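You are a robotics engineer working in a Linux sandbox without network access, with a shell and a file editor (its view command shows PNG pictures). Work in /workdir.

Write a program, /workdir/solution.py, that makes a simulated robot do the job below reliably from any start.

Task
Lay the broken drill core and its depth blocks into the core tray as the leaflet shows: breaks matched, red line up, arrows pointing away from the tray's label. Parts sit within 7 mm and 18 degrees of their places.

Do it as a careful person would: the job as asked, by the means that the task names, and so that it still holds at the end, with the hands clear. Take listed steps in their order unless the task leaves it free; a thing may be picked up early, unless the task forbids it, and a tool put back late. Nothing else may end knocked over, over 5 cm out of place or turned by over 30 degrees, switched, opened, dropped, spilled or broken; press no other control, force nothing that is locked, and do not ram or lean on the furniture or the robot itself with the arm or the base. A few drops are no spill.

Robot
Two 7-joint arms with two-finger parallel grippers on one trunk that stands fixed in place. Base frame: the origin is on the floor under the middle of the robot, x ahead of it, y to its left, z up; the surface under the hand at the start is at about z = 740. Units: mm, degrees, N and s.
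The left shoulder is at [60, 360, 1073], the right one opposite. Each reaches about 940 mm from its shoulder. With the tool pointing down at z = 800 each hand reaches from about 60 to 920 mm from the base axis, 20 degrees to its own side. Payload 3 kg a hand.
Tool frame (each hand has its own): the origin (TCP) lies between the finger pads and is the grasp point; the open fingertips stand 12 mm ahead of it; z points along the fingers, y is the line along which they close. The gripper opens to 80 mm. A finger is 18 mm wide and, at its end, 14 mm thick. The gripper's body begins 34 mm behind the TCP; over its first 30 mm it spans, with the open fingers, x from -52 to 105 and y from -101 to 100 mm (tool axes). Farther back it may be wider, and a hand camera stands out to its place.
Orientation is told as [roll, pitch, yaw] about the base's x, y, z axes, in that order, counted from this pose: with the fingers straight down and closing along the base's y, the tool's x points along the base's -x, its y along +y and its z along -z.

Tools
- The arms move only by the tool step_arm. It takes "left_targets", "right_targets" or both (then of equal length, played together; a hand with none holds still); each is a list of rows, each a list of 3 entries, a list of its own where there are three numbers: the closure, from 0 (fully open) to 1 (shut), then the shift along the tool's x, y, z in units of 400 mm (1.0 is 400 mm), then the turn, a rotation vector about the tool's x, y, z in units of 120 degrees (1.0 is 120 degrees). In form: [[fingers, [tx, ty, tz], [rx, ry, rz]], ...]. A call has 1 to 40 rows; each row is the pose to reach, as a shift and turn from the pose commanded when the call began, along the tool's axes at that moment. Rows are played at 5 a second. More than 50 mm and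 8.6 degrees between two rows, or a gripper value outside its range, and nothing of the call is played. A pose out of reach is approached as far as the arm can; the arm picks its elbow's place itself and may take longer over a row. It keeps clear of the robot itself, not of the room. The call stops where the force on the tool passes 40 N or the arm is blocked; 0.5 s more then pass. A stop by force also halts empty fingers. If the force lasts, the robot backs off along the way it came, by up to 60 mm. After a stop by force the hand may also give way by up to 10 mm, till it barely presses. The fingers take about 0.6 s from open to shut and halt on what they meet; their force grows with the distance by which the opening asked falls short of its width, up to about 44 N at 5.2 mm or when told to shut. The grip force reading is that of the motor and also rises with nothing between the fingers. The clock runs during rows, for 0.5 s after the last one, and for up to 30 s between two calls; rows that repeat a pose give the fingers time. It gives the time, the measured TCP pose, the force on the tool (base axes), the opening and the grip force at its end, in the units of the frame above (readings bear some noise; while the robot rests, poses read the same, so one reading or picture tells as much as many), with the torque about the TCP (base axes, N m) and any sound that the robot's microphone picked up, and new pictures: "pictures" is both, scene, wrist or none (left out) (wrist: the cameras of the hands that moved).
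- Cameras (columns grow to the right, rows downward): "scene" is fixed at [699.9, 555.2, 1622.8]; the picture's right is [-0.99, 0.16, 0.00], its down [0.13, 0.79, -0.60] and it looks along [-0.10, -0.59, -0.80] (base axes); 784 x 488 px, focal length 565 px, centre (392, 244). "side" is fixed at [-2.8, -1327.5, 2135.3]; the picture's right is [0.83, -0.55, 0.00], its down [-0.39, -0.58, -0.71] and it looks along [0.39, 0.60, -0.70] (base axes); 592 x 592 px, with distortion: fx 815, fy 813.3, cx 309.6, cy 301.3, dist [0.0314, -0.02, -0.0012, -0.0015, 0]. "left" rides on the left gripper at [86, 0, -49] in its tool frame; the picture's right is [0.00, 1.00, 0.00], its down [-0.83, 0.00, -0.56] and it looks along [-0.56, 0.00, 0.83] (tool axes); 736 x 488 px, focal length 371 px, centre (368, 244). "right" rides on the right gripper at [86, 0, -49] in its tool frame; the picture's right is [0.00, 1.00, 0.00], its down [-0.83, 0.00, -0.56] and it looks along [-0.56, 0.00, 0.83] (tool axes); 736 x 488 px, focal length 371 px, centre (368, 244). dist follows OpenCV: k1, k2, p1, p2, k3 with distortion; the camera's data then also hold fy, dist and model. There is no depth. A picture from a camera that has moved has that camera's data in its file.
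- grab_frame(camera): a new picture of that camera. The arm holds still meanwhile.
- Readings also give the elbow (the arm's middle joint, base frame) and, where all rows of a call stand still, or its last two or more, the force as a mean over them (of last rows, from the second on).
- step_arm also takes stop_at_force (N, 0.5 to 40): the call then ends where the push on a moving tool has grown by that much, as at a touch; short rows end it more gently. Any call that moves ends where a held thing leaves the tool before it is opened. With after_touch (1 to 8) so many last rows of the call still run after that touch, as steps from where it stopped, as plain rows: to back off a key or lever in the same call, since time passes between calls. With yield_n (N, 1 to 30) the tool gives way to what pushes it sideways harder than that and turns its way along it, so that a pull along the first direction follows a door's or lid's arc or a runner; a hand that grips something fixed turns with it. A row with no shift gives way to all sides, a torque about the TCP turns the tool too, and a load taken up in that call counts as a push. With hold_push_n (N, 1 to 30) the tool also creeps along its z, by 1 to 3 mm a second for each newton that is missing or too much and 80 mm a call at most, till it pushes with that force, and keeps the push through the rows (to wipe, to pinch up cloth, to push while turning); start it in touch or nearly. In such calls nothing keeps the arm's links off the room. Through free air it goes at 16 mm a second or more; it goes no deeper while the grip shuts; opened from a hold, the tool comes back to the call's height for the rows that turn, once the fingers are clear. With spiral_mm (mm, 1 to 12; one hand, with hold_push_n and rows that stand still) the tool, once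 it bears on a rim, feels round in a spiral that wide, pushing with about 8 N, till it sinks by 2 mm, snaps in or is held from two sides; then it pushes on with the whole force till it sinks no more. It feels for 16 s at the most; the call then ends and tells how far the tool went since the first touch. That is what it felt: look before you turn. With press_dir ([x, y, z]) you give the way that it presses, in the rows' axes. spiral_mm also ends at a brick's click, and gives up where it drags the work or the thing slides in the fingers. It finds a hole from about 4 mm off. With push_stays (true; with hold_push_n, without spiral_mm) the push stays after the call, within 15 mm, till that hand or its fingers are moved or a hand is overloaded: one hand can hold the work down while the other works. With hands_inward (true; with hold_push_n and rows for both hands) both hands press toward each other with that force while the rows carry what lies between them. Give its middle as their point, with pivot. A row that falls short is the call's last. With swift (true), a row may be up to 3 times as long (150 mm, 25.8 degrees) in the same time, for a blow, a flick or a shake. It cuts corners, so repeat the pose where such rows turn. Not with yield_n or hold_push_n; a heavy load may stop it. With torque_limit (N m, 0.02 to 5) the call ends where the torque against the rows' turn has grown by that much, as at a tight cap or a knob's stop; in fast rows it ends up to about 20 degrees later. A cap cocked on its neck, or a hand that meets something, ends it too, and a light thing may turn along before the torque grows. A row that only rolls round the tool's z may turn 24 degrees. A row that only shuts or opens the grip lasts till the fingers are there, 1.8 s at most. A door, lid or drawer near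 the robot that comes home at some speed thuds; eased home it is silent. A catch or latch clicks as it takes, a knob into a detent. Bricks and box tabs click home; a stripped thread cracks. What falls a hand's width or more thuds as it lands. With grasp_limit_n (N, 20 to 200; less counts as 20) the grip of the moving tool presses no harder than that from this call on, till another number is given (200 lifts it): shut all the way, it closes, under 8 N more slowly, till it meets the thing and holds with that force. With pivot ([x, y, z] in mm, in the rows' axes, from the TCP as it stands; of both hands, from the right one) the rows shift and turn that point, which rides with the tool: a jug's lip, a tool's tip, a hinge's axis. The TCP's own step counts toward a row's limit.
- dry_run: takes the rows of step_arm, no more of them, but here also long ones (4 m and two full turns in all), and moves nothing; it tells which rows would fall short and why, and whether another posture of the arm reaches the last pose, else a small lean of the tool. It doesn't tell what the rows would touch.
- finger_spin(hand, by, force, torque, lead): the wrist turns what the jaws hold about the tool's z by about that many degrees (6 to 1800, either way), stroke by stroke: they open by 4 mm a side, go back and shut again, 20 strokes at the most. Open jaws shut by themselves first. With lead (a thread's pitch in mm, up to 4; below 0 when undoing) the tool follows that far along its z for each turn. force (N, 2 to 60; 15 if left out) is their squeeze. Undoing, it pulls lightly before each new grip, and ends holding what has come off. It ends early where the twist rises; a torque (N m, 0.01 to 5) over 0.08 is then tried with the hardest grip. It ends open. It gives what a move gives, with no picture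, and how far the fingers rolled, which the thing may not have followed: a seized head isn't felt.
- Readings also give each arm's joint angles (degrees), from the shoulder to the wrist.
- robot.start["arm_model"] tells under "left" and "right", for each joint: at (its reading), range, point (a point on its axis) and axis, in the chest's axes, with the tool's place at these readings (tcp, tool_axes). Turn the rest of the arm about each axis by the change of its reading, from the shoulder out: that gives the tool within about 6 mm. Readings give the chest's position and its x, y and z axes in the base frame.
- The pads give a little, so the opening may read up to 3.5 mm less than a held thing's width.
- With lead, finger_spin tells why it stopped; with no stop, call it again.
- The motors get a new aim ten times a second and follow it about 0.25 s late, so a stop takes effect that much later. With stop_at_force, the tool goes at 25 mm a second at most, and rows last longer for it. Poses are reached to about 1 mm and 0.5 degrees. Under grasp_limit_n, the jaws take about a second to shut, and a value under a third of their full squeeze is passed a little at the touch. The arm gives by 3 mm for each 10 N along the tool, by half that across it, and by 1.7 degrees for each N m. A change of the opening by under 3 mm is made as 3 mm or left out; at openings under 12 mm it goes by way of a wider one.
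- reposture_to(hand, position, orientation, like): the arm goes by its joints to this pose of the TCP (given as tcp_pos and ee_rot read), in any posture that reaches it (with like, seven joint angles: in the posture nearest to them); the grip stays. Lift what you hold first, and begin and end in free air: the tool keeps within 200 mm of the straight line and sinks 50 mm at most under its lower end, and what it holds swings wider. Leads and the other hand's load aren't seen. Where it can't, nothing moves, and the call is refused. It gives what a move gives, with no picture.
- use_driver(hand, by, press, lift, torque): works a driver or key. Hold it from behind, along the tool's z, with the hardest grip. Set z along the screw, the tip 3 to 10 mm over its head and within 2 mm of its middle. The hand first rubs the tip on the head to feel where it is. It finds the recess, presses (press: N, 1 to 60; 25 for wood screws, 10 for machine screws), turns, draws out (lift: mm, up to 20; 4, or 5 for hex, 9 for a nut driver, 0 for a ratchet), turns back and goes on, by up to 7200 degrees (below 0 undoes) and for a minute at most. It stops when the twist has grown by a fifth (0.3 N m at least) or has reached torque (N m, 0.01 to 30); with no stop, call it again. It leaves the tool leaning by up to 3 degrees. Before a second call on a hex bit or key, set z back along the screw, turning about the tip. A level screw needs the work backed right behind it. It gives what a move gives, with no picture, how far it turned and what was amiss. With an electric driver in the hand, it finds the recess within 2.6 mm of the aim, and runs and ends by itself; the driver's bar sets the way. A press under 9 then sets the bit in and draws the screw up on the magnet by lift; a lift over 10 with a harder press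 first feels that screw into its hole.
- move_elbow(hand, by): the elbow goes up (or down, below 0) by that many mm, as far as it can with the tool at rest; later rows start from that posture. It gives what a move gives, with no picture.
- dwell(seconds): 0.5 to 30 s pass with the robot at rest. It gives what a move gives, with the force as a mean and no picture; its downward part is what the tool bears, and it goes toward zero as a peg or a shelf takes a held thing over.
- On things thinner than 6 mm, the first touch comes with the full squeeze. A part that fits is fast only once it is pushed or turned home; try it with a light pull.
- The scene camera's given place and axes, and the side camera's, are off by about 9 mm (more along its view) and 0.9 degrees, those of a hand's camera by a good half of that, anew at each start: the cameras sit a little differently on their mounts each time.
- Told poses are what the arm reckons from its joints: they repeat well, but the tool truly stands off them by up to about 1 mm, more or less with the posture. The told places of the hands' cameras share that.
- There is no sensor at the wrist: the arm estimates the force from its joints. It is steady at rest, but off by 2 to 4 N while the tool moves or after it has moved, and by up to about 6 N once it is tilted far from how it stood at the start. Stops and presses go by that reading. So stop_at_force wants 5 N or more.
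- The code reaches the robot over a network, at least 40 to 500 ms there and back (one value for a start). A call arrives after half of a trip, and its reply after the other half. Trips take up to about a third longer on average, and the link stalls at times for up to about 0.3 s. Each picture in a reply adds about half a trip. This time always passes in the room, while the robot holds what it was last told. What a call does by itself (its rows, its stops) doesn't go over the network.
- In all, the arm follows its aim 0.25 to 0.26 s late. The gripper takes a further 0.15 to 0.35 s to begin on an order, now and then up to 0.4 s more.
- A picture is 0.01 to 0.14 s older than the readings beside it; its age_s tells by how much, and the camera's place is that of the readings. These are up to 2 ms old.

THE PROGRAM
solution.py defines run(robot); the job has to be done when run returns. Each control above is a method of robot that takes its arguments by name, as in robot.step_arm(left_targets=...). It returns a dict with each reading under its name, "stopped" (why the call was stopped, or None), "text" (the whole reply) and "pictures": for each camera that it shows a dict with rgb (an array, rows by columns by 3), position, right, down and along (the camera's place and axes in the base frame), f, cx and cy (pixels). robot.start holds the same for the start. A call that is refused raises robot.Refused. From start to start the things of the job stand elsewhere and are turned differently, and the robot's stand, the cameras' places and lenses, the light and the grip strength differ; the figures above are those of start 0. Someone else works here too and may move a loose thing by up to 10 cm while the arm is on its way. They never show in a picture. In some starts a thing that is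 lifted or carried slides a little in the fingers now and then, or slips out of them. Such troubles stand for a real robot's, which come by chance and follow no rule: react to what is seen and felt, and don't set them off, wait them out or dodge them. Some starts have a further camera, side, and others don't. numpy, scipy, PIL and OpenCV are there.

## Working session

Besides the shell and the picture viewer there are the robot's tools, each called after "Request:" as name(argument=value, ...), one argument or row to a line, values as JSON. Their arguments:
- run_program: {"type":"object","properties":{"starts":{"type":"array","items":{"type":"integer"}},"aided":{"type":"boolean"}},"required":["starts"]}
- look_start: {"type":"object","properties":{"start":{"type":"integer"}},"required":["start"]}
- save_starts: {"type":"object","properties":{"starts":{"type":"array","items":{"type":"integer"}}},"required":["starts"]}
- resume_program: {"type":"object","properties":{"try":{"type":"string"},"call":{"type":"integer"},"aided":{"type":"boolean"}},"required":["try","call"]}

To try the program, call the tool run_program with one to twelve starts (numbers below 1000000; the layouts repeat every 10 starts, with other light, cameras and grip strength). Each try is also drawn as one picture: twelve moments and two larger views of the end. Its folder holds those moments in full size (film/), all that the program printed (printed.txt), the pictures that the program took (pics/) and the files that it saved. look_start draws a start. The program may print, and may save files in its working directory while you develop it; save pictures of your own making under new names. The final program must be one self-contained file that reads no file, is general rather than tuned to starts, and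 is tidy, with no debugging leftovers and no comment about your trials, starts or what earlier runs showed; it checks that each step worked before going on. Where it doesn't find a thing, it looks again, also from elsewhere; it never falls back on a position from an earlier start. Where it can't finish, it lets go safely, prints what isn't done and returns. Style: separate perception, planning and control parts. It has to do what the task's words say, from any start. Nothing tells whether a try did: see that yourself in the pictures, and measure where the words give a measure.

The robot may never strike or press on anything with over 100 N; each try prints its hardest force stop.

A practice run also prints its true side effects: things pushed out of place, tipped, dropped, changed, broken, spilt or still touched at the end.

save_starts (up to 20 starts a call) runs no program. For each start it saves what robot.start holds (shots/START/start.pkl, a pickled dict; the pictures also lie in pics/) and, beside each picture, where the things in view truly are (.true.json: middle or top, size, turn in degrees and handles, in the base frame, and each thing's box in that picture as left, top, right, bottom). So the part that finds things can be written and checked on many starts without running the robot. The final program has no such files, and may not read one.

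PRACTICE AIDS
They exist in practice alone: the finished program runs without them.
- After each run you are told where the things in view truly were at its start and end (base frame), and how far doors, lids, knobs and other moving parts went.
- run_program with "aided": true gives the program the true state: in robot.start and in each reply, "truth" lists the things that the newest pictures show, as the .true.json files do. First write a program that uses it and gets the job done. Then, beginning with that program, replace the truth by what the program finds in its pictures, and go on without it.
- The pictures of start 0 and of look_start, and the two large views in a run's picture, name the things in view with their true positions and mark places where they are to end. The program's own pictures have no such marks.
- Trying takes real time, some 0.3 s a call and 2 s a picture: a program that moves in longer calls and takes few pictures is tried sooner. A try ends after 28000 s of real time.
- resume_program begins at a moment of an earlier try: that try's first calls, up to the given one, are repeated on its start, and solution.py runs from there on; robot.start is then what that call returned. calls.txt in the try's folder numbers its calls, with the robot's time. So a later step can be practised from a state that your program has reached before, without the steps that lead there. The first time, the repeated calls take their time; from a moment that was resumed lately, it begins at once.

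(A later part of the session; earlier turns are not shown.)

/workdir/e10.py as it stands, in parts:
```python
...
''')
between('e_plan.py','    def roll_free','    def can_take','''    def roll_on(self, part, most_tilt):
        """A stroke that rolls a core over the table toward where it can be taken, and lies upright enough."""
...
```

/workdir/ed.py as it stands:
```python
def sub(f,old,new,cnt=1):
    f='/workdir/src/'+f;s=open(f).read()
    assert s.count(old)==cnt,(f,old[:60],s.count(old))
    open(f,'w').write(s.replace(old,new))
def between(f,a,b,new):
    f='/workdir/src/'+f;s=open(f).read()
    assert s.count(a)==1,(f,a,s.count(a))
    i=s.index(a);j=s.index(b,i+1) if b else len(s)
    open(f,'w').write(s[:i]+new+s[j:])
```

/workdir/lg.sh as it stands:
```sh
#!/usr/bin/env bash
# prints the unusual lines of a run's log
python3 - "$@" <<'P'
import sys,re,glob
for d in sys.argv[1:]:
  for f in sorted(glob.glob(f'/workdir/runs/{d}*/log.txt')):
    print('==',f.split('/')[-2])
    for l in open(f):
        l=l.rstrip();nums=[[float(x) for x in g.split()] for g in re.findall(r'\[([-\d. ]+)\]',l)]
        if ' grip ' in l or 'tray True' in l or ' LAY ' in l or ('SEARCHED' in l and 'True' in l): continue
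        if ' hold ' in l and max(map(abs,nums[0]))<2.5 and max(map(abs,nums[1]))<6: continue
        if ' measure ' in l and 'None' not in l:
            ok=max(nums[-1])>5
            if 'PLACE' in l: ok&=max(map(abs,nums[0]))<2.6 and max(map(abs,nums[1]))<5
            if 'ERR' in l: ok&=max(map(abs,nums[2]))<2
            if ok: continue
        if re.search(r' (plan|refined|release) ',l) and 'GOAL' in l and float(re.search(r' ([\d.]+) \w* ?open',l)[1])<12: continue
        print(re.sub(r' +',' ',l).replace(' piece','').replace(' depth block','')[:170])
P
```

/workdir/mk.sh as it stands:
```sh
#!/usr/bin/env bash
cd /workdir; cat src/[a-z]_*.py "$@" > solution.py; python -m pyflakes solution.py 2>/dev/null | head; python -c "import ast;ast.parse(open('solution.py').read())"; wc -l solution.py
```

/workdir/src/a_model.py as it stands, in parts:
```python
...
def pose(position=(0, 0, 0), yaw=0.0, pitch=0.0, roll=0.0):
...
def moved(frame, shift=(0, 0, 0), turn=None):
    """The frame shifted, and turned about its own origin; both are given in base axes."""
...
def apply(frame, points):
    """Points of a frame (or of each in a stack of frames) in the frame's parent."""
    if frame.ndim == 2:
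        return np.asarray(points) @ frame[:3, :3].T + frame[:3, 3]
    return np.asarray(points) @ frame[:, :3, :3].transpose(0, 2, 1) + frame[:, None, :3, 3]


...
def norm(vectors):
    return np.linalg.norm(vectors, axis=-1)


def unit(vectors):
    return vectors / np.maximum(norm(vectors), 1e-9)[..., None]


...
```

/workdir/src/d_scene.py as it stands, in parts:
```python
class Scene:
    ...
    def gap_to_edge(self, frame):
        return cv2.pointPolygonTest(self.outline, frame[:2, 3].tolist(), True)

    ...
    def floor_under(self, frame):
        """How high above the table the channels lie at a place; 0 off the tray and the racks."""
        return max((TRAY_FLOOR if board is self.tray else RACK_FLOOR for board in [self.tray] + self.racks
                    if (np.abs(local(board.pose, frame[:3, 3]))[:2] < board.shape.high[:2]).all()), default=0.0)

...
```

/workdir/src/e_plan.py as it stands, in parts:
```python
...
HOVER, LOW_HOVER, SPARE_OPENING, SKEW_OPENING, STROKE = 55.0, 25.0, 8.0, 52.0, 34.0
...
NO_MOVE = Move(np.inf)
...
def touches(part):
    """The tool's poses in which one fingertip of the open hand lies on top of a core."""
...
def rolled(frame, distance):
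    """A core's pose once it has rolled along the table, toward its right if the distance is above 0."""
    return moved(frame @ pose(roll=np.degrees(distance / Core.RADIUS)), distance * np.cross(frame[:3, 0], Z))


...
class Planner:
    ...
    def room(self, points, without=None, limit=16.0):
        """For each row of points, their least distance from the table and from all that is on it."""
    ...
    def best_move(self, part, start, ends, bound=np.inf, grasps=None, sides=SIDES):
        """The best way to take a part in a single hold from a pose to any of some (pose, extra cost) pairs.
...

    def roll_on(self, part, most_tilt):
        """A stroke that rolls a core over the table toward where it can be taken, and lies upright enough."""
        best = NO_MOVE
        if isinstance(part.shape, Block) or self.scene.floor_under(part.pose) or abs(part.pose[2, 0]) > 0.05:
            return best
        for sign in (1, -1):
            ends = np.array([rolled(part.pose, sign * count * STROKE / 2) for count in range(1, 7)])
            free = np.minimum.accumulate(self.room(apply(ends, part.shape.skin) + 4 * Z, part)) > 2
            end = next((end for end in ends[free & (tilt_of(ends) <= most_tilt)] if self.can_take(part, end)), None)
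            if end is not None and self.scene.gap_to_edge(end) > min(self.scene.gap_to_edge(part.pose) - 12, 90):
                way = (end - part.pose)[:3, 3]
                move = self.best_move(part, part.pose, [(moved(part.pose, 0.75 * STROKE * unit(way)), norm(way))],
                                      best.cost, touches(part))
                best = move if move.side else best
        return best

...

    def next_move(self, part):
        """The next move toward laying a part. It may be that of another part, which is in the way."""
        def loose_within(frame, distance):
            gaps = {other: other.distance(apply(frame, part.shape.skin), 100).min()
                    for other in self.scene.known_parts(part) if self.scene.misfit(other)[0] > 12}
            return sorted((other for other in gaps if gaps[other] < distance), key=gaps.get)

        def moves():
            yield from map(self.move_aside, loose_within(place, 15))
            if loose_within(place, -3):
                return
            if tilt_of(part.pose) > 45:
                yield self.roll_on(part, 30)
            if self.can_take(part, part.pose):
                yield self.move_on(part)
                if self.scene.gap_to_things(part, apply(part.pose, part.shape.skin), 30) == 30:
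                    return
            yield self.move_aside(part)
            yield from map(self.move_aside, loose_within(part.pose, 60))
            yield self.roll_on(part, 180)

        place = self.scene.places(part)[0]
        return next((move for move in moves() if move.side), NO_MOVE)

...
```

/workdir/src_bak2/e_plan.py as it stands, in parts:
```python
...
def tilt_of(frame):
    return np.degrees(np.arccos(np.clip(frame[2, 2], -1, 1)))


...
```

```bash
cd /workdir && awk '$1>=112 && $1<=141 || $1>=345 && $1<=405' runs/018_start39/log.txt | grep -v "tray True\|SEARCHED" | sed 's/  */ /g' | cut -c1-170; echo; awk '$1>=286 && $1<=340' runs/018_start31/log.txt | grep -v "tray True\|SEARCHED" | sed 's/  */ /g' | cut -c1-170
```

```text
112 271 measure long laterite piece PLACE [ 0.7 0.4 -0. ][ 0.1 -0. -0.6] ERR [-0.3 -1.1 -0.2] 0 scores [9.9 9.9 9.9]
112 271 LAY short sandstone piece [631.9 193.1 765.8][90.3 0. 1.1]
112 271 plan short sandstone piece left 19.8 squar open 44 lift 0.0 REST [ 540. -276. 757.8][ 0. -0. 0.] 4.0s
118 290 measure short sandstone piece [631.8 192.7 765.8][90.3 0. 0.6] ERR [-0.2 -0.5 -0.2] 0 scores [9.5 9.5 9.5]
120 297 grip l 0 gap 35.4 [632.5 193.2 774.9] yaw -90 tilt 10 lean -0 F [-0.2 1.8 1.5]
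125 309 hold [-0.4 0.2 -0.7][-0.1 -0.4 -0.4] ERR [-0.8 -0.4 0. ] 0 tilt 1
127 314 grip l 44 gap 43.6 [ 540.2 -276.5 768.1] yaw 180 tilt 10 lean -0 F [0.3 0.4 0.9]
129 316 measure short sandstone piece [ 540.4 -276.1 757.8][-0.1 -0. 0.7] ERR [-0.8 -0.1 -0.2] -0 scores [9.8 9.8 9.8]
129 316 plan short sandstone piece right 3.8 squar open 44 lift 0.7 GOAL 0.1s
138 338 measure short sandstone piece [ 562.8 -333.5 757.7][-14.2 0. 139.7] ERR [ 5.6 -2. -0.3] -0 tilt 144 scores [0. 0. 3.8 6.8 6.1]
138 338 plan short sandstone piece right 108.9 squar open 44 lift 1.4 REST [544. 136. 757.8][ 45. -0. 108.] 7.0s
141 353 measure short sandstone piece [ 558.1 -332. 757.8][ -14.6 -0. -140.9] ERR [ 0.8 -0.5 -0.2] -1 tilt 144 scores [3.8 3.6 4.1 9.2 3.8 8.2]
141 353 plan short sandstone piece right 109.2 squar open 44 lift 1.4 REST [544. 136. 757.8][-135. -0. -108.] 7.9s
346 886 grip l 44 gap 43.6 [657.4 45. 771.8] yaw -90 tilt 1 lean -1 F [ 0.7 -0.2 0.9]
348 888 measure short basalt piece PLACE [0.9 0. 0. ][ 0.5 0. -0.5] ERR [ 0.1 -0.4 -0.2] 0 scores [8.7 8.8 8.8]
348 888 LAY long basalt piece [920.7 273.2 757.7][-88. -0. 86.4]
348 888 plan long basalt piece left 68.7 squar open 44 lift 0.0 REST [540. 172. 757.8][180. -0. 54.] 4.8s
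350 897 measure long basalt piece [920.3 273.5 757.8][-87.5 0.1 91.3] ERR [-0.6 0.2 -0.2] 1 tilt 90 scores [8.5 8.9 8.9]
350 897 refined NO MOVE
350 897 plan long basalt piece left 62.0 skew_ open 80 lift 0.0 REST [540. 172. 757.8][ 0. -0. 90.] 1.3s
353 908 measure long basalt piece [920.3 274.1 757.8][-87.8 -0. 89.3] ERR [-0.6 0.8 -0.2] 0 tilt 90 scores [10.4 10.4 9.3]
353 908 refined long basalt piece left 15.1 skew_ open 80 lift 0.0 REST [540. 172. 757.8][ 0. -0. 90.] 0.7s
356 917 grip l 0 gap 36.3 [911.4 286.8 762.6] yaw 121 tilt 40 lean -4 F [ 4. -1. 3.2]
365 941 grip l 44 gap 44.2 [526.8 163.4 761.6] yaw -151 tilt 41 lean -4 F [-0.1 2.4 -0.7]
367 943 measure long basalt piece [546.6 175.6 757.8][-146.9 -0. -178.8] ERR [-1.5 -1.1 -0.2] 0 tilt 90 scores [4.5 5.1 4.6 5.3 5.2 4.7]
367 943 plan long basalt piece right 137.8 squar open 44 lift 0.0 REST [540. 172. 757.8][ 180. -0. -144.] 0.7s
376 965 measure long basalt piece [546.6 175. 757.8][33.2 0. 91.7] ERR [ 0.7 -0.3 -0.2] 0 tilt 90 scores [5.4 5.4 4.8 4.6 9.5 8.5]
376 965 plan long basalt piece right 63.0 squar open 44 lift 0.0 REST [540. 172. 757.8][ 0. -0. 54.] 9.9s
378 977 measure long basalt piece [546.3 175. 757.8][33.3 0. 91.1] ERR [ 0.4 -0.3 -0.2] 0 tilt 90 scores [8.9 8.9 8.9]
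380 983 grip r 0 gap 35.6 [547.5 172.5 765.8] yaw 30 tilt 22 lean 19 F [1.7 0.7 1.8]
383 988 hold [-0.8 0.3 0.3][ 0. -0.1 -0.8] ERR [-0.1 -0.3 0.6] 0 tilt 52
386 995 grip r 44 gap 43.8 [541.5 174.8 765.2] yaw 3 tilt 20 lean -17 F [ 0.5 -1.3 0.9]
388 997 measure long basalt piece [541.6 172.7 757.7][ 0. 0. 57.] ERR [ 0.8 -0.3 -0.3] 0 tilt 54 scores [9.5 9.5 9.5]
388 997 plan long basalt piece left 17.5 touch open 80 lift 0.0 REST [541.5 198.2 757.7][ 0. 0. 57.] 0.3s
395 1014 measure long basalt piece [540.2 172.9 757.7][ 0. -0. 53.7] ERR [-0.5 -0.1 -0.3] 0 tilt 54 scores [8.4 8.4 7.5 5.2 5.4 4.8]
396 1019 ! stopped in row 17 (left hand): the force on the tool changed by as much as was asked; the []
397 1021 short left [591.6 164.2 799. ] yaw -90 tilt 12 lean 12 aim [591. 164.4 794.8] yaw -90 tilt 12 lean 12
402 1029 measure long basalt piece [539.7 189.8 757.8][ 0.1 -0. 0.1] ERR [-0.1 -0.2 -0.2] 0 scores [8.8 8.7 8.7]
402 1029 plan long basalt piece left 1.2 squar open 44 lift 2.2 GOAL 0.1s
404 1034 measure long basalt piece [540. 190.3 757.8][ 0. 0. -0.1] ERR [ 0.3 0.3 -0.2] 0 scores [10.1 10.1 10.1]

286 635 grip r 44 gap 44.4 [707.3 80.8 778.8] yaw 90 tilt 6 lean 0 F [-1.7 -0.7 -0.1]
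288 637 measure red depth block PLACE [-0.3 0.4 -0. ][ 0.4 -0. 0. ] ERR [ 0.1 -0.8 -0.1] -1 scores [10.3 10.3 12.8]
288 637 LAY short basalt piece [ 925.3 -369.6 757.9][82.6 -0. -3.9]
288 637 plan short basalt piece right 20.4 touch open 80 lift 0.0 REST [ 900. -366.3 757.9][82.6 -0. -3.9] 1.3s
291 646 measure short basalt piece [ 925.1 -369.6 757.9][81.3 0. 0.4] ERR [-0.4 -0.7 -0.1] 0 scores [7.5 7.3 7.3 7.4 4.9 7.4]
297 659 short right [ 885.9 -401.8 848.9] yaw 163 tilt 32 lean 12 aim [ 886. -402.8 854.6] yaw 163 tilt 32 lean 11
298 659 measure short basalt piece [ 908.4 -366.7 758. ][ 81.9 -0. -50.1] ERR [-0.2 0.2 -0. ] -0 tilt 54 scores [8. 8.1 8.1]
298 659 plan short basalt piece right 20.7 touch open 80 lift 0.0 REST [ 933.6 -370.3 758. ][ 81.9 -0. -50.1] 0.2s
300 661 measure short basalt piece [ 908.6 -366.6 758. ][ 81.6 0. -51. ] ERR [ 0.1 0.3 -0. ] -0 tilt 54 scores [8.9 8.9 8.9]
302 667 short right [ 886.3 -404.2 781.7] yaw 150 tilt 32 lean -13 aim [ 885.1 -404.8 778.2] yaw 150 tilt 32 lean -12
304 672 short right [ 918.9 -408.9 775. ] yaw 150 tilt 32 lean -12 aim [ 919.9 -409.1 778.7] yaw 150 tilt 32 lean -13
306 674 measure short basalt piece [ 896.5 -364.9 758. ][ 79.7 -0. -142.8] ERR [-1. -2. -0.] -4 tilt 90 scores [0. 0. 5.9 4.1 5.5]
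306 674 plan short basalt piece right 110.8 squar open 44 lift 0.0 REST [ 604. -120. 758.][ 180. -0. -108.] 6.4s
309 691 measure short basalt piece [ 898.5 -364. 757.9][ 84.3 -0. -88. ] ERR [ 0.8 -1.1 -0.1] 0 tilt 90 scores [7.7 7.8 6.9 7.2 9.4 9.4]
309 691 plan short basalt piece right 64.7 squar open 44 lift 0.0 REST [ 604. -120. 758.][180. -0. -54.] 3.9s
312 702 measure short basalt piece [ 899. -362.7 758. ][ 84.2 0. -87.8] ERR [ 1.2 0.2 -0. ] 0 tilt 90 scores [9.7 9.7 9.7]
314 708 grip r 0 gap 35.5 [ 895.3 -374.7 766.4] yaw 87 tilt 19 lean -16 F [-1.2 0.1 0.4]
319 719 hold [-1.7 -1.4 0.4][-0.7 -0.1 -0.2] ERR [ 1.3 -0.1 0.6] -0 tilt 56
321 723 grip r 44 gap 43.7 [ 614.2 -117.9 765.1] yaw 177 tilt 20 lean 18 F [-1.9 -0.2 -0.9]
323 725 measure short basalt piece [ 602.9 -119.4 757.9][-179.5 -0. -52.3] ERR [-0. -0.5 -0.1] 1 tilt 54 scores [8.3 8.2 8.2]
323 725 plan short basalt piece left 17.5 touch open 80 lift 0.0 REST [602.7 -93.9 757.9][-179.5 -0. -52.3] 0.2s
330 741 measure short basalt piece [ 602.5 -119.6 757.9][-179.4 -0. -56.7] ERR [-0.4 -0.6 -0.1] 1 tilt 54 scores [9.4 9.9 8.8]
332 748 short left [ 562.4 -140.3 779.3] yaw -74 tilt 12 lean 12 aim [ 562.5 -139.3 775.4] yaw -74 tilt 12 lean 12
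336 755 short left [ 550.8 -108.3 825.9] yaw -74 tilt 12 lean 12 aim [ 551. -110.2 832.6] yaw -74 tilt 13 lean 13
337 755 measure short basalt piece [ 603. -102.8 758. ][-179.9 -0. -0.3] ERR [ 0.1 -0.8 -0. ] 0 scores [9.2 9.2 9.2]
337 755 plan short basalt piece left 1.2 squar open 44 lift 2.2 GOAL 0.1s
339 760 measure short basalt piece [ 602.4 -102.1 758. ][-179.8 0. 0. ] ERR [-0.5 -0.1 -0. ] 0 scores [8. 8. 8. 8. 4.7 8. ]
```

```bash
cd /workdir && cat > e.py <<'E'
from ed import *
between('e_plan.py','    def roll_on(','    def next_move','''    def roll_on(self, part, suits):
        """A stroke that rolls a core over the table toward the nearest pose that suits."""
        best, scene = NO_MOVE, self.scene
        if isinstance(part.shape, Block) or scene.floor_under(part.pose) or abs(part.pose[2, 0]) > 0.05:
            return best
        for sign in (1, -1):
            ends = np.array([rolled(part.pose, sign * count * STROKE / 2) for count in range(1, 7)])
            free = np.minimum.accumulate(self.room(apply(ends, part.shape.skin) + 4 * Z, part)) > 2
            end = next(filter(suits, ends[free]), None)
            if end is not None and scene.gap_to_edge(end) > min(scene.gap_to_edge(part.pose) - 12, 90):
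                way = (end - part.pose)[:3, 3]
                move = self.best_move(part, part.pose, [(moved(part.pose, 0.75 * STROKE * unit(way)), norm(way))],
                                      best.cost, touches(part))
                best = move if move.side else best
        return best

    def can_take(self, part, frame, grasps=None, bound=30.0):
        return bool(self.best_move(part, frame, [(frame, 0.0)], bound, grasps).side)

''')
sub('e_plan.py','yield self.roll_on(part, 30)','yield self.roll_on(part, lambda end: tilt_of(end) < 30 and self.can_take(part, end, bound=3.0))')
sub('e_plan.py','yield self.roll_on(part, 180)','yield self.roll_on(part, lambda end: self.can_take(part, end))')
E
python e.py; ./mk.sh src/debug.py
```

```text
1929 solution.py
```

Request:
run_program(
  starts=[30,32,33,36,37,41],
  aided=true,
)

```text
start 30: the program ran to its end; ended at 800 s after 323 calls; force stops 0; side effects: none; picture: runs/019_start30/film.png
truly, at the start (base frame, mm): yellow depth block middle [546.0, -277.0, 760.0], turned -91.0 degrees; short laterite piece middle [527.0, -506.0, 758.0], turned -99.0 degrees; long laterite piece middle [551.0, 123.0, 758.0], turned -102.0 degrees; short sandstone piece middle [874.0, 223.0, 758.0], turned 43.0 degrees; long sandstone piece middle [707.0, -614.0, 766.0], turned -91.0 degrees; green depth block middle [561.0, -435.0, 760.0], turned -51.0 degrees; long marl piece middle [632.0, 121.0, 766.0], turned -90.0 degrees; short marl piece middle [906.0, -617.0, 758.0], turned -39.0 degrees; long limestone piece middle [639.0, -619.0, 766.0], turned 89.0 degrees; short limestone piece middle [648.0, 250.0, 758.0], turned 63.0 degrees; red depth block middle [553.0, -97.0, 760.0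], turned 167.0 degrees; short basalt piece middle [708.0, -491.0, 766.0], turned -91.0 degrees; long basalt piece middle [700.0, 6.0, 766.0], turned -90.0 degrees; short granite piece middle [897.0, 88.0, 758.0], turned 178.0 degrees; long granite piece middle [567.0, -618.0, 758.0], turned -57.0 degrees; white depth block middle [564.0, -161.0, 760.0], turned 83.0 degrees
truly, at the end (base frame, mm): yellow depth block middle [774.0, -117.0, 765.0], turned 90.0 degrees; short laterite piece middle [774.0, -160.0, 763.0], turned -90.0 degrees; long laterite piece middle [774.0, -229.0, 763.0], turned -90.0 degrees; short sandstone piece middle [774.0, -300.0, 763.0], turned -90.0 degrees; long sandstone piece middle [774.0, -363.0, 763.0], turned -90.0 degrees; green depth block middle [715.0, -118.0, 765.0], turned 90.0 degrees; long marl piece middle [716.0, -176.0, 763.0], turned -90.0 degrees; short marl piece middle [715.0, -241.0, 763.0], turned -90.0 degrees; long limestone piece middle [715.0, -312.0, 763.0], turned -90.0 degrees; short limestone piece middle [715.0, -380.0, 763.0], turned -90.0 degrees; red depth block middle [658.0, -115.0, 765.0], turned -90.0 degrees; short basalt piece middle [657.0, -157.0, 763.0], turned -90.0 degrees; long basalt piece middle [657.0, -221.0, 763.0], turned -90.0 degrees; short granite piece middle [657.0, -282.0, 763.0], turned -90.0 degrees; long granite piece middle [657.0, -349.0, 763.0], turned -90.0 degrees; white depth block middle [657.0, -402.0, 765.0], turned 90.0 degrees

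start 32: the program ran to its end; ended at 772 s after 330 calls; force stops 0; side effects: none; picture: runs/019_start32/film.png
truly, at the start (base frame, mm): yellow depth block middle [583.0, -143.0, 760.0], turned -170.0 degrees; short laterite piece middle [654.0, -594.0, 758.0], turned -168.0 degrees; long laterite piece middle [554.0, 113.0, 758.0], turned -68.0 degrees; short sandstone piece middle [850.0, 179.0, 758.0], turned -175.0 degrees; long sandstone piece middle [700.0, -469.0, 766.0], turned -90.0 degrees; green depth block middle [535.0, -2.0, 760.0], turned 164.0 degrees; long marl piece middle [550.0, 235.0, 758.0], turned -13.0 degrees; short marl piece middle [550.0, -336.0, 758.0], turned -122.0 degrees; long limestone piece middle [551.0, -436.0, 758.0], turned -173.0 degrees; short limestone piece middle [848.0, 369.0, 758.0], turned -54.0 degrees; red depth block middle [541.0, -202.0, 760.0], turned 148.0 degrees; short basalt piece middle [700.0, -347.0, 766.0], turned -90.0 degrees; long basalt piece middle [700.0, 156.0, 766.0], turned -90.0 degrees; short granite piece middle [768.0, 290.0, 766.0], turned 90.0 degrees; long granite piece middle [548.0, -532.0, 758.0], turned -175.0 degrees; white depth block middle [586.0, -83.0, 760.0], turned -100.0 degrees
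truly, at the end (base frame, mm): yellow depth block middle [773.0, 33.0, 765.0], turned -90.0 degrees; short laterite piece middle [773.0, -10.0, 763.0], turned -90.0 degrees; long laterite piece middle [773.0, -78.0, 763.0], turned -90.0 degrees; short sandstone piece middle [773.0, -149.0, 763.0], turned -90.0 degrees; long sandstone piece middle [774.0, -214.0, 763.0], turned -90.0 degrees; green depth block middle [715.0, 34.0, 765.0], turned -89.0 degrees; long marl piece middle [715.0, -25.0, 763.0], turned -90.0 degrees; short marl piece middle [715.0, -89.0, 763.0], turned -90.0 degrees; long limestone piece middle [716.0, -161.0, 763.0], turned -90.0 degrees; short limestone piece middle [715.0, -229.0, 763.0], turned -90.0 degrees; red depth block middle [657.0, 34.0, 765.0], turned -90.0 degrees; short basalt piece middle [656.0, -7.0, 763.0], turned -90.0 degrees; long basalt piece middle [657.0, -72.0, 763.0], turned -90.0 degrees; short granite piece middle [657.0, -133.0, 763.0], turned -90.0 degrees; long granite piece middle [657.0, -200.0, 763.0], turned -90.0 degrees; white depth block middle [658.0, -251.0, 765.0], turned -89.0 degrees

start 33: the program ran to its end; ended at 2259 s after 1049 calls; force stops 0; side effects: none; picture: runs/019_start33/film.png
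truly, at the start (base frame, mm): yellow depth block middle [588.0, -174.0, 760.0], turned 167.0 degrees; short laterite piece middle [905.0, -544.0, 758.0], turned -172.0 degrees; long laterite piece middle [749.0, 337.0, 758.0], turned 142.0 degrees; short sandstone piece middle [635.0, -16.0, 758.0], turned -107.0 degrees; long sandstone piece middle [750.0, -519.0, 766.0], turned -90.0 degrees; green depth block middle [607.0, 122.0, 760.0], turned 31.0 degrees; long marl piece middle [682.0, 221.0, 766.0], turned -90.0 degrees; short marl piece middle [818.0, -539.0, 766.0], turned -90.0 degrees; long limestone piece middle [666.0, -654.0, 758.0], turned -28.0 degrees; short limestone piece middle [601.0, 245.0, 758.0], turned 179.0 degrees; red depth block middle [622.0, -286.0, 760.0], turned 164.0 degrees; short basalt piece middle [750.0, -397.0, 766.0], turned -90.0 degrees; long basalt piece middle [750.0, 106.0, 766.0], turned -90.0 degrees; short granite piece middle [915.0, 209.0, 758.0], turned -78.0 degrees; long granite piece middle [607.0, -423.0, 758.0], turned 71.0 degrees; white depth block middle [593.0, -100.0, 760.0], turned 134.0 degrees
truly, at the end (base frame, mm): yellow depth block middle [823.0, -17.0, 765.0], turned 91.0 degrees; short laterite piece middle [996.0, -532.0, 758.0], turned -171.0 degrees; long laterite piece middle [822.0, -128.0, 763.0], turned -90.0 degrees; short sandstone piece middle [823.0, -200.0, 763.0], turned -90.0 degrees; long sandstone piece middle [823.0, -263.0, 763.0], turned -90.0 degrees; green depth block middle [765.0, -15.0, 765.0], turned -90.0 degrees; long marl piece middle [765.0, -74.0, 763.0], turned -90.0 degrees; short marl piece middle [764.0, -139.0, 763.0], turned -90.0 degrees; long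 limestone piece middle [765.0, -212.0, 763.0], turned -90.0 degrees; short limestone piece middle [765.0, -279.0, 763.0], turned -90.0 degrees; red depth block middle [706.0, -16.0, 765.0], turned -91.0 degrees; short basalt piece middle [706.0, -56.0, 763.0], turned -90.0 degrees; long basalt piece middle [706.0, -120.0, 763.0], turned -90.0 degrees; short granite piece middle [706.0, -181.0, 763.0], turned -90.0 degrees; long granite piece middle [706.0, -250.0, 763.0], turned -90.0 degrees; white depth block middle [707.0, -300.0, 765.0], turned 90.0 degrees
Not done: the short laterite piece is not at its place in the tray.
Not done: the green depth block is not at its place in the tray.

start 36: the program ran to its end; ended at 700 s after 318 calls; force stops 0; side effects: none; picture: runs/019_start36/film.png
truly, at the start (base frame, mm): yellow depth block middle [586.0, -280.0, 760.0], turned -35.0 degrees; short laterite piece middle [893.0, -456.0, 758.0], turned 47.0 degrees; long laterite piece middle [642.0, 342.0, 758.0], turned -17.0 degrees; short sandstone piece middle [568.0, -101.0, 758.0], turned -13.0 degrees; long sandstone piece middle [700.0, -519.0, 766.0], turned -90.0 degrees; green depth block middle [589.0, -8.0, 760.0], turned -93.0 degrees; long marl piece middle [544.0, 90.0, 758.0], turned 98.0 degrees; short marl piece middle [768.0, -539.0, 766.0], turned -90.0 degrees; long limestone piece middle [549.0, -422.0, 758.0], turned 168.0 degrees; short limestone piece middle [543.0, 222.0, 758.0], turned 178.0 degrees; red depth block middle [529.0, -261.0, 760.0], turned 28.0 degrees; short basalt piece middle [700.0, -397.0, 766.0], turned -90.0 degrees; long basalt piece middle [700.0, 106.0, 766.0], turned -90.0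 degrees; short granite piece middle [802.0, 342.0, 758.0], turned -107.0 degrees; long granite piece middle [612.0, -605.0, 758.0], turned 164.0 degrees; white depth block middle [541.0, -173.0, 760.0], turned 146.0 degrees
truly, at the end (base frame, mm): yellow depth block middle [774.0, -16.0, 765.0], turned -90.0 degrees; short laterite piece middle [774.0, -60.0, 763.0], turned -90.0 degrees; long laterite piece middle [773.0, -128.0, 763.0], turned -90.0 degrees; short sandstone piece middle [774.0, -198.0, 763.0], turned -90.0 degrees; long sandstone piece middle [774.0, -264.0, 763.0], turned -90.0 degrees; green depth block middle [715.0, -18.0, 765.0], turned 91.0 degrees; long marl piece middle [715.0, -75.0, 763.0], turned -90.0 degrees; short marl piece middle [714.0, -140.0, 763.0], turned -90.0 degrees; long limestone piece middle [715.0, -213.0, 763.0], turned -89.0 degrees; short limestone piece middle [716.0, -280.0, 763.0], turned -90.0 degrees; red depth block middle [658.0, -18.0, 765.0], turned 90.0 degrees; short basalt piece middle [656.0, -57.0, 763.0], turned -90.0 degrees; long basalt piece middle [657.0, -122.0, 763.0], turned -90.0 degrees; short granite piece middle [657.0, -182.0, 763.0], turned -89.0 degrees; long granite piece middle [657.0, -250.0, 763.0], turned -90.0 degrees; white depth block middle [658.0, -302.0, 765.0], turned -89.0 degrees

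start 37: the program ran to its end; ended at 650 s after 294 calls; force stops 0; side effects: none; picture: runs/019_start37/film.png
truly, at the start (base frame, mm): yellow depth block middle [552.0, -144.0, 760.0], turned 154.0 degrees; short laterite piece middle [549.0, -389.0, 758.0], turned -38.0 degrees; long laterite piece middle [548.0, 293.0, 758.0], turned -125.0 degrees; short sandstone piece middle [537.0, 156.0, 758.0], turned -127.0 degrees; long sandstone piece middle [548.0, -486.0, 758.0], turned -52.0 degrees; green depth block middle [541.0, -53.0, 760.0], turned -92.0 degrees; long marl piece middle [632.0, 221.0, 766.0], turned -90.0 degrees; short marl piece middle [877.0, -532.0, 758.0], turned -83.0 degrees; long limestone piece middle [632.0, -526.0, 766.0], turned 90.0 degrees; short limestone piece middle [858.0, 323.0, 758.0], turned 88.0 degrees; red depth block middle [564.0, 39.0, 760.0], turned 5.0 degrees; short basalt piece middle [700.0, -397.0, 766.0], turned -90.0 degrees; long basalt piece middle [700.0, 106.0, 766.0], turned -90.0 degrees; short granite piece middle [768.0, 240.0, 766.0], turned 90.0 degrees; long granite piece middle [768.0, -405.0, 766.0], turned -90.0 degrees; white depth block middle [548.0, -266.0, 760.0], turned 92.0 degrees
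truly, at the end (base frame, mm): yellow depth block middle [773.0, -18.0, 765.0], turned 90.0 degrees; short laterite piece middle [774.0, -61.0, 763.0], turned -90.0 degrees; long laterite piece middle [774.0, -129.0, 763.0], turned -90.0 degrees; short sandstone piece middle [774.0, -201.0, 763.0], turned -90.0 degrees; long sandstone piece middle [774.0, -264.0, 763.0], turned -90.0 degrees; green depth block middle [716.0, -16.0, 765.0], turned -90.0 degrees; long marl piece middle [715.0, -75.0, 763.0], turned -89.0 degrees; short marl piece middle [715.0, -141.0, 763.0], turned -90.0 degrees; long limestone piece middle [715.0, -213.0, 763.0], turned -91.0 degrees; short limestone piece middle [716.0, -280.0, 763.0], turned -90.0 degrees; red depth block middle [658.0, -17.0, 765.0], turned -90.0 degrees; short basalt piece middle [657.0, -59.0, 763.0], turned -90.0 degrees; long basalt piece middle [658.0, -122.0, 763.0], turned -90.0 degrees; short granite piece middle [657.0, -184.0, 763.0], turned -90.0 degrees; long granite piece middle [657.0, -250.0, 763.0], turned -90.0 degrees; white depth block middle [658.0, -302.0, 765.0], turned 90.0 degrees

start 41: the program ran to its end; ended at 806 s after 350 calls; force stops 0; side effects: none; picture: runs/019_start41/film.png
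truly, at the start (base frame, mm): yellow depth block middle [581.0, -92.0, 760.0], turned -27.0 degrees; short laterite piece middle [682.0, -300.0, 766.0], turned -90.0 degrees; long laterite piece middle [905.0, 194.0, 758.0], turned 165.0 degrees; short sandstone piece middle [919.0, 297.0, 758.0], turned 98.0 degrees; long sandstone piece middle [588.0, -395.0, 758.0], turned 87.0 degrees; green depth block middle [600.0, 8.0, 760.0], turned -39.0 degrees; long marl piece middle [692.0, 319.0, 766.0], turned -90.0 degrees; short marl piece middle [818.0, -439.0, 766.0], turned -90.0 degrees; long limestone piece middle [618.0, -528.0, 758.0], turned -16.0 degrees; short limestone piece middle [605.0, 266.0, 758.0], turned -61.0 degrees; red depth block middle [593.0, -254.0, 760.0], turned 81.0 degrees; short basalt piece middle [926.0, -366.0, 758.0], turned 81.0 degrees; long basalt piece middle [760.0, 203.0, 766.0], turned -90.0 degrees; short granite piece middle [689.0, 435.0, 758.0], turned -160.0 degrees; long granite piece middle [818.0, -306.0, 766.0], turned -90.0 degrees; white depth block middle [601.0, 103.0, 760.0], turned -24.0 degrees
truly, at the end (base frame, mm): yellow depth block middle [822.0, 83.0, 765.0], turned 90.0 degrees; short laterite piece middle [823.0, 40.0, 763.0], turned -90.0 degrees; long laterite piece middle [823.0, -28.0, 763.0], turned -91.0 degrees; short sandstone piece middle [822.0, -99.0, 763.0], turned -90.0 degrees; long sandstone piece middle [824.0, -163.0, 763.0], turned -90.0 degrees; green depth block middle [765.0, 84.0, 765.0], turned -90.0 degrees; long marl piece middle [764.0, 24.0, 763.0], turned -90.0 degrees; short marl piece middle [766.0, -40.0, 763.0], turned -90.0 degrees; long limestone piece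 middle [766.0, -113.0, 763.0], turned -90.0 degrees; short limestone piece middle [766.0, -179.0, 763.0], turned -90.0 degrees; red depth block middle [707.0, 82.0, 765.0], turned 90.0 degrees; short basalt piece middle [707.0, 43.0, 763.0], turned -90.0 degrees; long basalt piece middle [707.0, -22.0, 763.0], turned -90.0 degrees; short granite piece middle [707.0, -83.0, 763.0], turned -90.0 degrees; long granite piece middle [707.0, -150.0, 763.0], turned -90.0 degrees; white depth block middle [707.0, -202.0, 765.0], turned 90.0 degrees
```

```bash
cd /workdir; ./lg.sh 019_start33 | cut -c1-160 | head -70
```

```text
== 019_start33
 53 87 survey True [ 766.9 -156.9 741.6][-90.1 -0. 0. ] 2 racks, leaflet [ -0.2 107.8 -0. ] missing ['short sandstone', 'short marl', 'red', 'white'] 549s
 56 123 FOUND short sandstone [636.8 -11.3 759.6][-107.1 -0. 0.5] ERR [1.3 2.9 1.6] -0
 56 123 FOUND white [594.5 -96.6 761.6][133.4 -0. -0. ] ERR [1.5 3.4 1.5] -1
 58 132 FOUND short marl [ 819.4 -538.1 767.6][-90.1 0. -0.7] ERR [1.4 2.7 1.6] -0
 60 136 FOUND red [ 624. -283.3 761.6][163.8 -0. -0. ] ERR [2. 2.7 1.5] -0
 62 141 measure yellow [ 586.5 -170.9 761.6][167. -0. -0.] ERR [-1.5 3.1 1.5] -0 scores [2.1 8.9 9.7]
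 67 154 hold [ 1.1 -0.6 -6.5][-1.5 0.7 -1. ] ERR [-3.4 -0.3 -0.3] -1 tilt 2
 67 154 tray False [ 766.9 -156.9 741.6][-90.1 -0. 0. ]
 73 163 measure yellow PLACE [ 1.9 -3.4 2. ][-0.8 0. -0. ] ERR [-1.3 -0.5 3.5] -2 scores [6.6 6.5 8.7]
 76 166 measure yellow PLACE [ 2. -4.1 1. ][ 0.6 0. -0. ] ERR [-2. -0.6 2.5] -1 scores [ 7.7 7.7 11.3]
 81 175 hold [ 0.8 -0.5 -2.8][-1.4 1. 0.8] ERR [-3.7 -0.9 -0.6] -1 tilt 1
 81 175 tray False [ 766.9 -156.9 741.6][-90.1 -0. 0. ]
 82 178 ! stopped in row 11 (right hand): the force on the tool changed by as much as was asked; the []
 83 180 short right [826.6 -14.2 816.9] yaw -178 tilt 19 lean 1 aim [825.9 -13.3 792.6] yaw -178 tilt 19 lean 1
 86 182 tray False [ 766.9 -156.9 741.6][-90.1 -0. 0. ]
 87 186 ! stopped in row 12 (right hand): the force on the tool changed by as much as was asked; the []
 88 187 short right [827.4 -13.7 816.9] yaw -179 tilt 20 lean 2 aim [826.9 -12.4 794.6] yaw -179 tilt 20 lean 2
 95 199 measure yellow [591.6 50.8 761.6][179.6 -0. -0. ] ERR [-2.4 2.8 1.5] -0 scores [6.6 6.6 7.5 6.6 7.1 1.9 6.4 6.3 7.4]
 95 199 INSPECT
104 220 measure yellow [596.5 51.5 761.6][179.7 -0. -0. ] ERR [2.5 3.5 1.5] -0 scores [ 2.9 8.4 10.5]
110 234 measure yellow [592. 50.8 761.6][179.6 -0. 0. ] ERR [-2. 2.8 1.5] -0 scores [ 2.6 5. 5. 10.6 7.9 1.8 7.5 7. 10.6]
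119 253 measure yellow PLACE [ 0.4 -0.6 0. ][ 1.2 -0. 0. ] ERR [0.7 2.6 1.5] 0 scores [10.3 10.4 13.1]
119 253 plan short laterite right 30.7 squar open 44 lift 0.0 REST [ 604. -184. 759.6][-45. -0. 0.] 3.9s
122 266 measure short laterite [ 983.5 -534.3 759.6][-171.3 -0. -0.6] ERR [-2.7 -0.8 1.6] -0 scores [0. 0. 9.8 9.8 9.8]
122 266 plan NO MOVE
122 266 INSPECT
127 279 measure yellow PLACE [0.6 0.3 0. ][ 3. -0. 0.] ERR [0. 2.8 1.5] 2 scores [7.8 7.8 9.7]
130 285 plan NO MOVE
130 285 INSPECT
134 292 measure yellow PLACE [1.3 0.6 0. ][ 0.3 -0. 0. ] ERR [-0.1 3.6 1.5] -1 scores [ 7.8 8.3 10.4]
134 292 plan NO MOVE
134 292 INSPECT
138 300 measure yellow PLACE [1.2 0.4 0. ][ 0.3 -0. 0. ] ERR [-0.1 3.6 1.5] -1 scores [ 8.6 8.6 10.7]
138 300 plan NO MOVE
138 300 INSPECT
144 310 measure yellow PLACE [1.3 0.3 0. ][ 0.2 -0. 0. ] ERR [-0.1 3.6 1.5] -1 scores [7.9 7.8 9.9]
144 310 plan NO MOVE
144 310 INSPECT
149 319 measure yellow PLACE [1.4 0.2 0. ][ 0.4 -0. 0. ] ERR [0.1 3.6 1.5] -1 scores [ 8.5 8.4 10.6]
149 319 plan NO MOVE
149 319 INSPECT
153 327 measure yellow PLACE [1.4 0.1 0. ][0.6 0. 0. ] ERR [0.5 3.6 1.5] -1 scores [ 8.8 8.8 11.1]
153 327 plan long laterite left 21.2 squar open 44 lift 0.0 REST [592. 52. 759.6][ 0. -0. 0.] 7.5s
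158 347 measure long laterite [751.8 338.1 759.6][141.6 -0. 0.1] ERR [3.5 0.6 1.6] -0 scores [10.5 10.5 10.5]
166 365 hold [ 0.6 -2.1 -1.2][-0.7 -1.5 8. ] ERR [-2.5 -2.2 0.2] -1 tilt 6
166 365 tray False [ 766.2 -157.2 741.6][-90.1 -0. -0. ]
166 365 release NO MOVE
173 379 measure long laterite [ 603.8 -184.2 759.6][44.8 -0. 0.2] ERR [ 0.2 -3.8 1.6] -0 scores [9.7 9.7 9.7]
173 379 INSPECT
182 397 measure yellow PLACE [1.2 0.3 0. ][ 0.3 -0. 0. ] ERR [0.2 3.5 1.5] -1 scores [ 8.4 8.3 10.5]
184 400 measure long laterite [ 605.3 -177.6 759.6][44.7 0. 0.1] ERR [1.7 2.8 1.6] -0 scores [0.7 9.5 9.5]
186 403 measure long laterite [ 603.9 -176.9 759.6][44.9 0. 0. ] ERR [0.3 3.5 1.6] -0 scores [10.1 10.1 10.1]
196 424 measure long laterite PLACE [-0.9 -1.5 0. ][-0.2 0. 12.5] ERR [ 1.1 -1.7 1.6] -0 tilt 13 scores [1.4 8.5 8.5]
196 424 plan long laterite right 20.9 skew_ open 52 lift 0.0 REST [592. 52. 759.6][ 0. -0. 18.] 3.9s
199 436 measure long laterite PLACE [-2.2 -5.3 3. ][-0.1 -0. 12. ] ERR [-2.7 -0.4 4.6] -0 tilt 13 scores [1.9 8.1 8.1]
199 436 refined long laterite right 8.8 skew_ open 52 lift 0.0 REST [592. 52. 759.6][ 0. -0. 18.] 1.1s
202 444 short right [ 821.2 -123.4 793.5] yaw 90 tilt 5 lean -5 aim [ 818.8 -124.2 781.3] yaw 90 tilt 4 lean -4
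205 449 short right [ 814.8 -124.5 824.4] yaw 90 tilt 4 lean -4 aim [ 817.6 -123.4 836.4] yaw 90 tilt 5 lean -5
205 449 plan long laterite right 23.8 squar open 44 lift 0.0 REST [ 604. -184. 759.6][180. -0. 0.] 7.2s
208 462 measure long laterite PLACE [-1.2 -1.8 0. ][-0. 0. 11.1] ERR [ 0.8 -1.4 1.6] 0 tilt 11 scores [ 7. 8.2 10.2]
208 462 refined NO MOVE
208 462 plan long laterite right 22.0 skew_ open 52 lift 0.0 REST [592. 52. 759.6][180. -0. 18.] 3.7s
211 474 measure long laterite PLACE [-1.6 -5.6 3. ][ 0.1 -0. 11.4] ERR [-3.1 -1. 4.5] 0 tilt 11 scores [1.8 8.2 8.2]
211 474 refined long laterite right 9.8 skew_ open 52 lift 0.0 REST [592. 52. 759.6][180. -0. 18.] 1.0s
214 482 short right [ 820.4 -124.2 795.2] yaw 91 tilt 16 lean -5 aim [ 818.2 -125.3 783.3] yaw 91 tilt 16 lean -4
217 487 short right [ 814.8 -124.6 827.1] yaw 91 tilt 16 lean -4 aim [ 817.1 -124.8 838.3] yaw 91 tilt 16 lean -5
217 487 plan long laterite right 25.6 squar open 44 lift 0.7 REST [ 766.7 -202.2 764.6][-89.9 -0. -0. ] 3.6s
223 505 measure short sandstone [633.2 -11.1 759.6][-106.5 -0. 0.2] ERR [-2.3 3.2 1.6] 1 scores [7. 9.8 9.8]
229 518 tray False [ 766.6 -157.2 741.6][-89.9 -0. -0. ]Traceback (most recent call last):
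  File "<stdin>", line 15, in <module>
BrokenPipeError: [Errno 32] Broken pipe
```

```bash
cd /workdir && ./lg.sh 019_start30 019_start32 019_start36 019_start37 019_start41 | cut -c1-140
```

```text
== 019_start30
 56 109 survey True [ 715.4 -260. 740.5][-90. -0. 0.] 2 racks, leaflet [ 0.1 108.8 -0. ] missing [] 558s
 98 242 plan short sandstone left 20.2 squar open 44 lift 0.0 REST [540. -4. 758.5][ 0. -0. 0.] 5.0s
171 422 plan short marl right 16.0 squar open 44 lift 3.5 GOAL 1.3s
173 429 refined short marl right 16.0 squar open 44 lift 3.5 GOAL 0.1s
229 570 measure red PLACE [ 3.7 -0.8 3.4][ -1.1 -29.8 -4.7] ERR [-1.4 -5.9 3.8] -1 scores [4.2 4. 0. 4.1 2.1 2.2 2.4 3. 2.4 5.8 1.5 2.7 2.9 
258 641 plan short granite left 20.8 squar open 44 lift 0.0 REST [ 556. -240. 758.5][180. -0. 0.] 0.9s
316 780 INSPECT
323 800 END real 1186s cpu 216s 293 MB worst seen [2. 1.6] true tilt 0
== 019_start32
 54 96 survey True [ 715.2 -108.9 739.4][-90. -0. 0.] 2 racks, leaflet [ 0. 108.8 -0. ] missing [] 513s
 98 225 plan short sandstone left 20.6 squar open 44 lift 0.0 REST [ 532. -136. 757.4][180. -0. 0.] 6.3s
159 374 measure green PLACE [-3. -0.1 -0.9][ 0.5 14.2 -0.5] ERR [ 0.1 3. -1.6] -0 scores [4.3 5.6 0. 3.2 3.3 2.6 3.2 2.9 4.6 3.4 2.2 2.5 1.9
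161 377 measure green PLACE [-2.1 -0.2 0. ][ 1.1 0. -0. ] ERR [ 0. 2.1 -0.7] 0 scores [10.4 10.4 16.4]
201 466 plan short limestone left 17.0 squar open 44 lift 0.0 REST [556. -4. 757.4][180. -0. 0.] 5.7s
323 752 INSPECT
330 772 END real 1138s cpu 199s 297 MB worst seen [1.6 3.2] true tilt 0
== 019_start36
 53 86 survey True [ 715.2 -160. 739.9][-90. -0. 0.] 2 racks, leaflet [ 0.1 108.8 -0.1] missing ['short marl'] 489s
 55 119 FOUND short marl [ 768.6 -541.1 765.9][-89.9 -0. -0.1] ERR [ 0.6 -0.3 -0.1] 0
 66 144 plan short laterite right 26.6 squar open 44 lift 2.6 REST [ 715.7 -249.7 763. ][-89.9 -0. 0. ] 9.3s
 91 204 plan long laterite left 21.6 squar open 44 lift 0.0 REST [544. 292. 757.9][ 0. -0. 0.] 8.8s
258 569 plan short granite left 15.3 squar open 44 lift 0.0 REST [552. -84. 757.9][180. -0. 0.] 1.1s
311 684 INSPECT
318 700 END real 1088s cpu 197s 299 MB worst seen [2.6 3.2] true tilt 0
== 019_start37
 51 83 survey True [ 715.6 -159. 740.4][-89.9 0.1 0. ] 2 racks, leaflet [ 0.3 109.8 -0.1] missing ['long limestone'] 553s
 54 118 FOUND long limestone [ 632.7 -526.3 766.4][89.9 0. 0.7] ERR [0.7 0.7 0.4] -0
169 370 plan short limestone left 14.9 squar open 44 lift 0.0 REST [ 556. -188. 758.4][ 0. -0. 0.] 6.2s
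239 537 tray False [ 716.2 -159.9 740.4][-89.9 0.1 0.1]
243 544 measure long basalt PLACE [-1.1 -2.6 -0. ][-0. -0.1 -8.3] ERR [-0.5 1.1 0.4] 0 tilt 8 scores [5.3 6.1 7.6 4.5 5. 0. 2.2 1.1 4.2 4.9 
256 573 hold [-3.5 0.2 0.6][-0. 0.2 1.3] ERR [-0.2 0.1 1.8] -0 tilt 2
286 633 INSPECT
294 650 END real 1079s cpu 220s 300 MB worst seen [1.3 1.9] true tilt 2
== 019_start41
 54 93 survey True [765.6 -58.5 740.3][-89.8 0. 0. ] 2 racks, leaflet [ 1.1 108.8 -0. ] missing ['short marl'] 518s
 56 126 FOUND short marl [ 819.2 -440. 766.3][-89.8 0. -0.3] ERR [1.2 0.8 0.3] 0
 71 160 measure yellow PLACE [ 0.1 -0.9 -0.1][-0.2 -0. -0. ] ERR [-0.4 2. 0.2] -0 scores [ 9.4 9.4 11.7]
 71 160 plan short laterite right 20.6 squar open 44 lift 0.0 REST [ 604. -168. 758.3][180. -0. 0.] 3.8s
105 236 plan long laterite left 25.5 squar open 44 lift 0.0 REST [ 604. -128. 758.3][180. -0. 0.] 5.9s
107 247 measure long laterite [902.9 196.3 758.3][164.5 0. -0.4] ERR [-1.2 2.1 0.3] -1 scores [9. 9. 9.]
118 271 measure long laterite [ 603.1 -128.8 758.3][179.9 0. -0.2] ERR [-0.1 2.2 0.3] -0 scores [9.9 9.9 9.9]
136 309 plan short sandstone left 27.3 squar open 44 lift 1.4 REST [ 608. -180. 758.3][ 0. -0. 0.] 2.3s
153 350 measure short sandstone [ 608.1 -180. 758.3][-0.6 -0. 1. ] ERR [0.9 2. 0.3] 0 scores [10.1 10.1 10.1]
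165 379 hold [-2.2 0.6 -2.9][-0.2 -3.2 0.1] ERR [ 1.6 1.6 -1.4] -0 tilt 1
259 591 plan short basalt right 9.7 skew_ open 74 lift 0.0 REST [604. -12. 758.3][ 0. -0. 0.] 1.8s
341 776 INSPECT
347 794 measure short laterite PLACE [-1.3 1.4 -0.1][-0.1 -0. 1.9] ERR [1.8 2.4 0.3] 0 scores [ 9.7 9.7 12.1]
347 794 measure green PLACE [ 2.9 -2.8 0.9][0.7 0. 0. ] ERR [3.1 2.6 1.2] 1 scores [5.1 4.4 7.2 3.4 3.2 2.7 3. 3. 6.2 3.3 3.3 3.5 3. 3.5 4.2
350 806 END real 1169s cpu 207s 294 MB worst seen [4.1 2.5] true tilt 0
```

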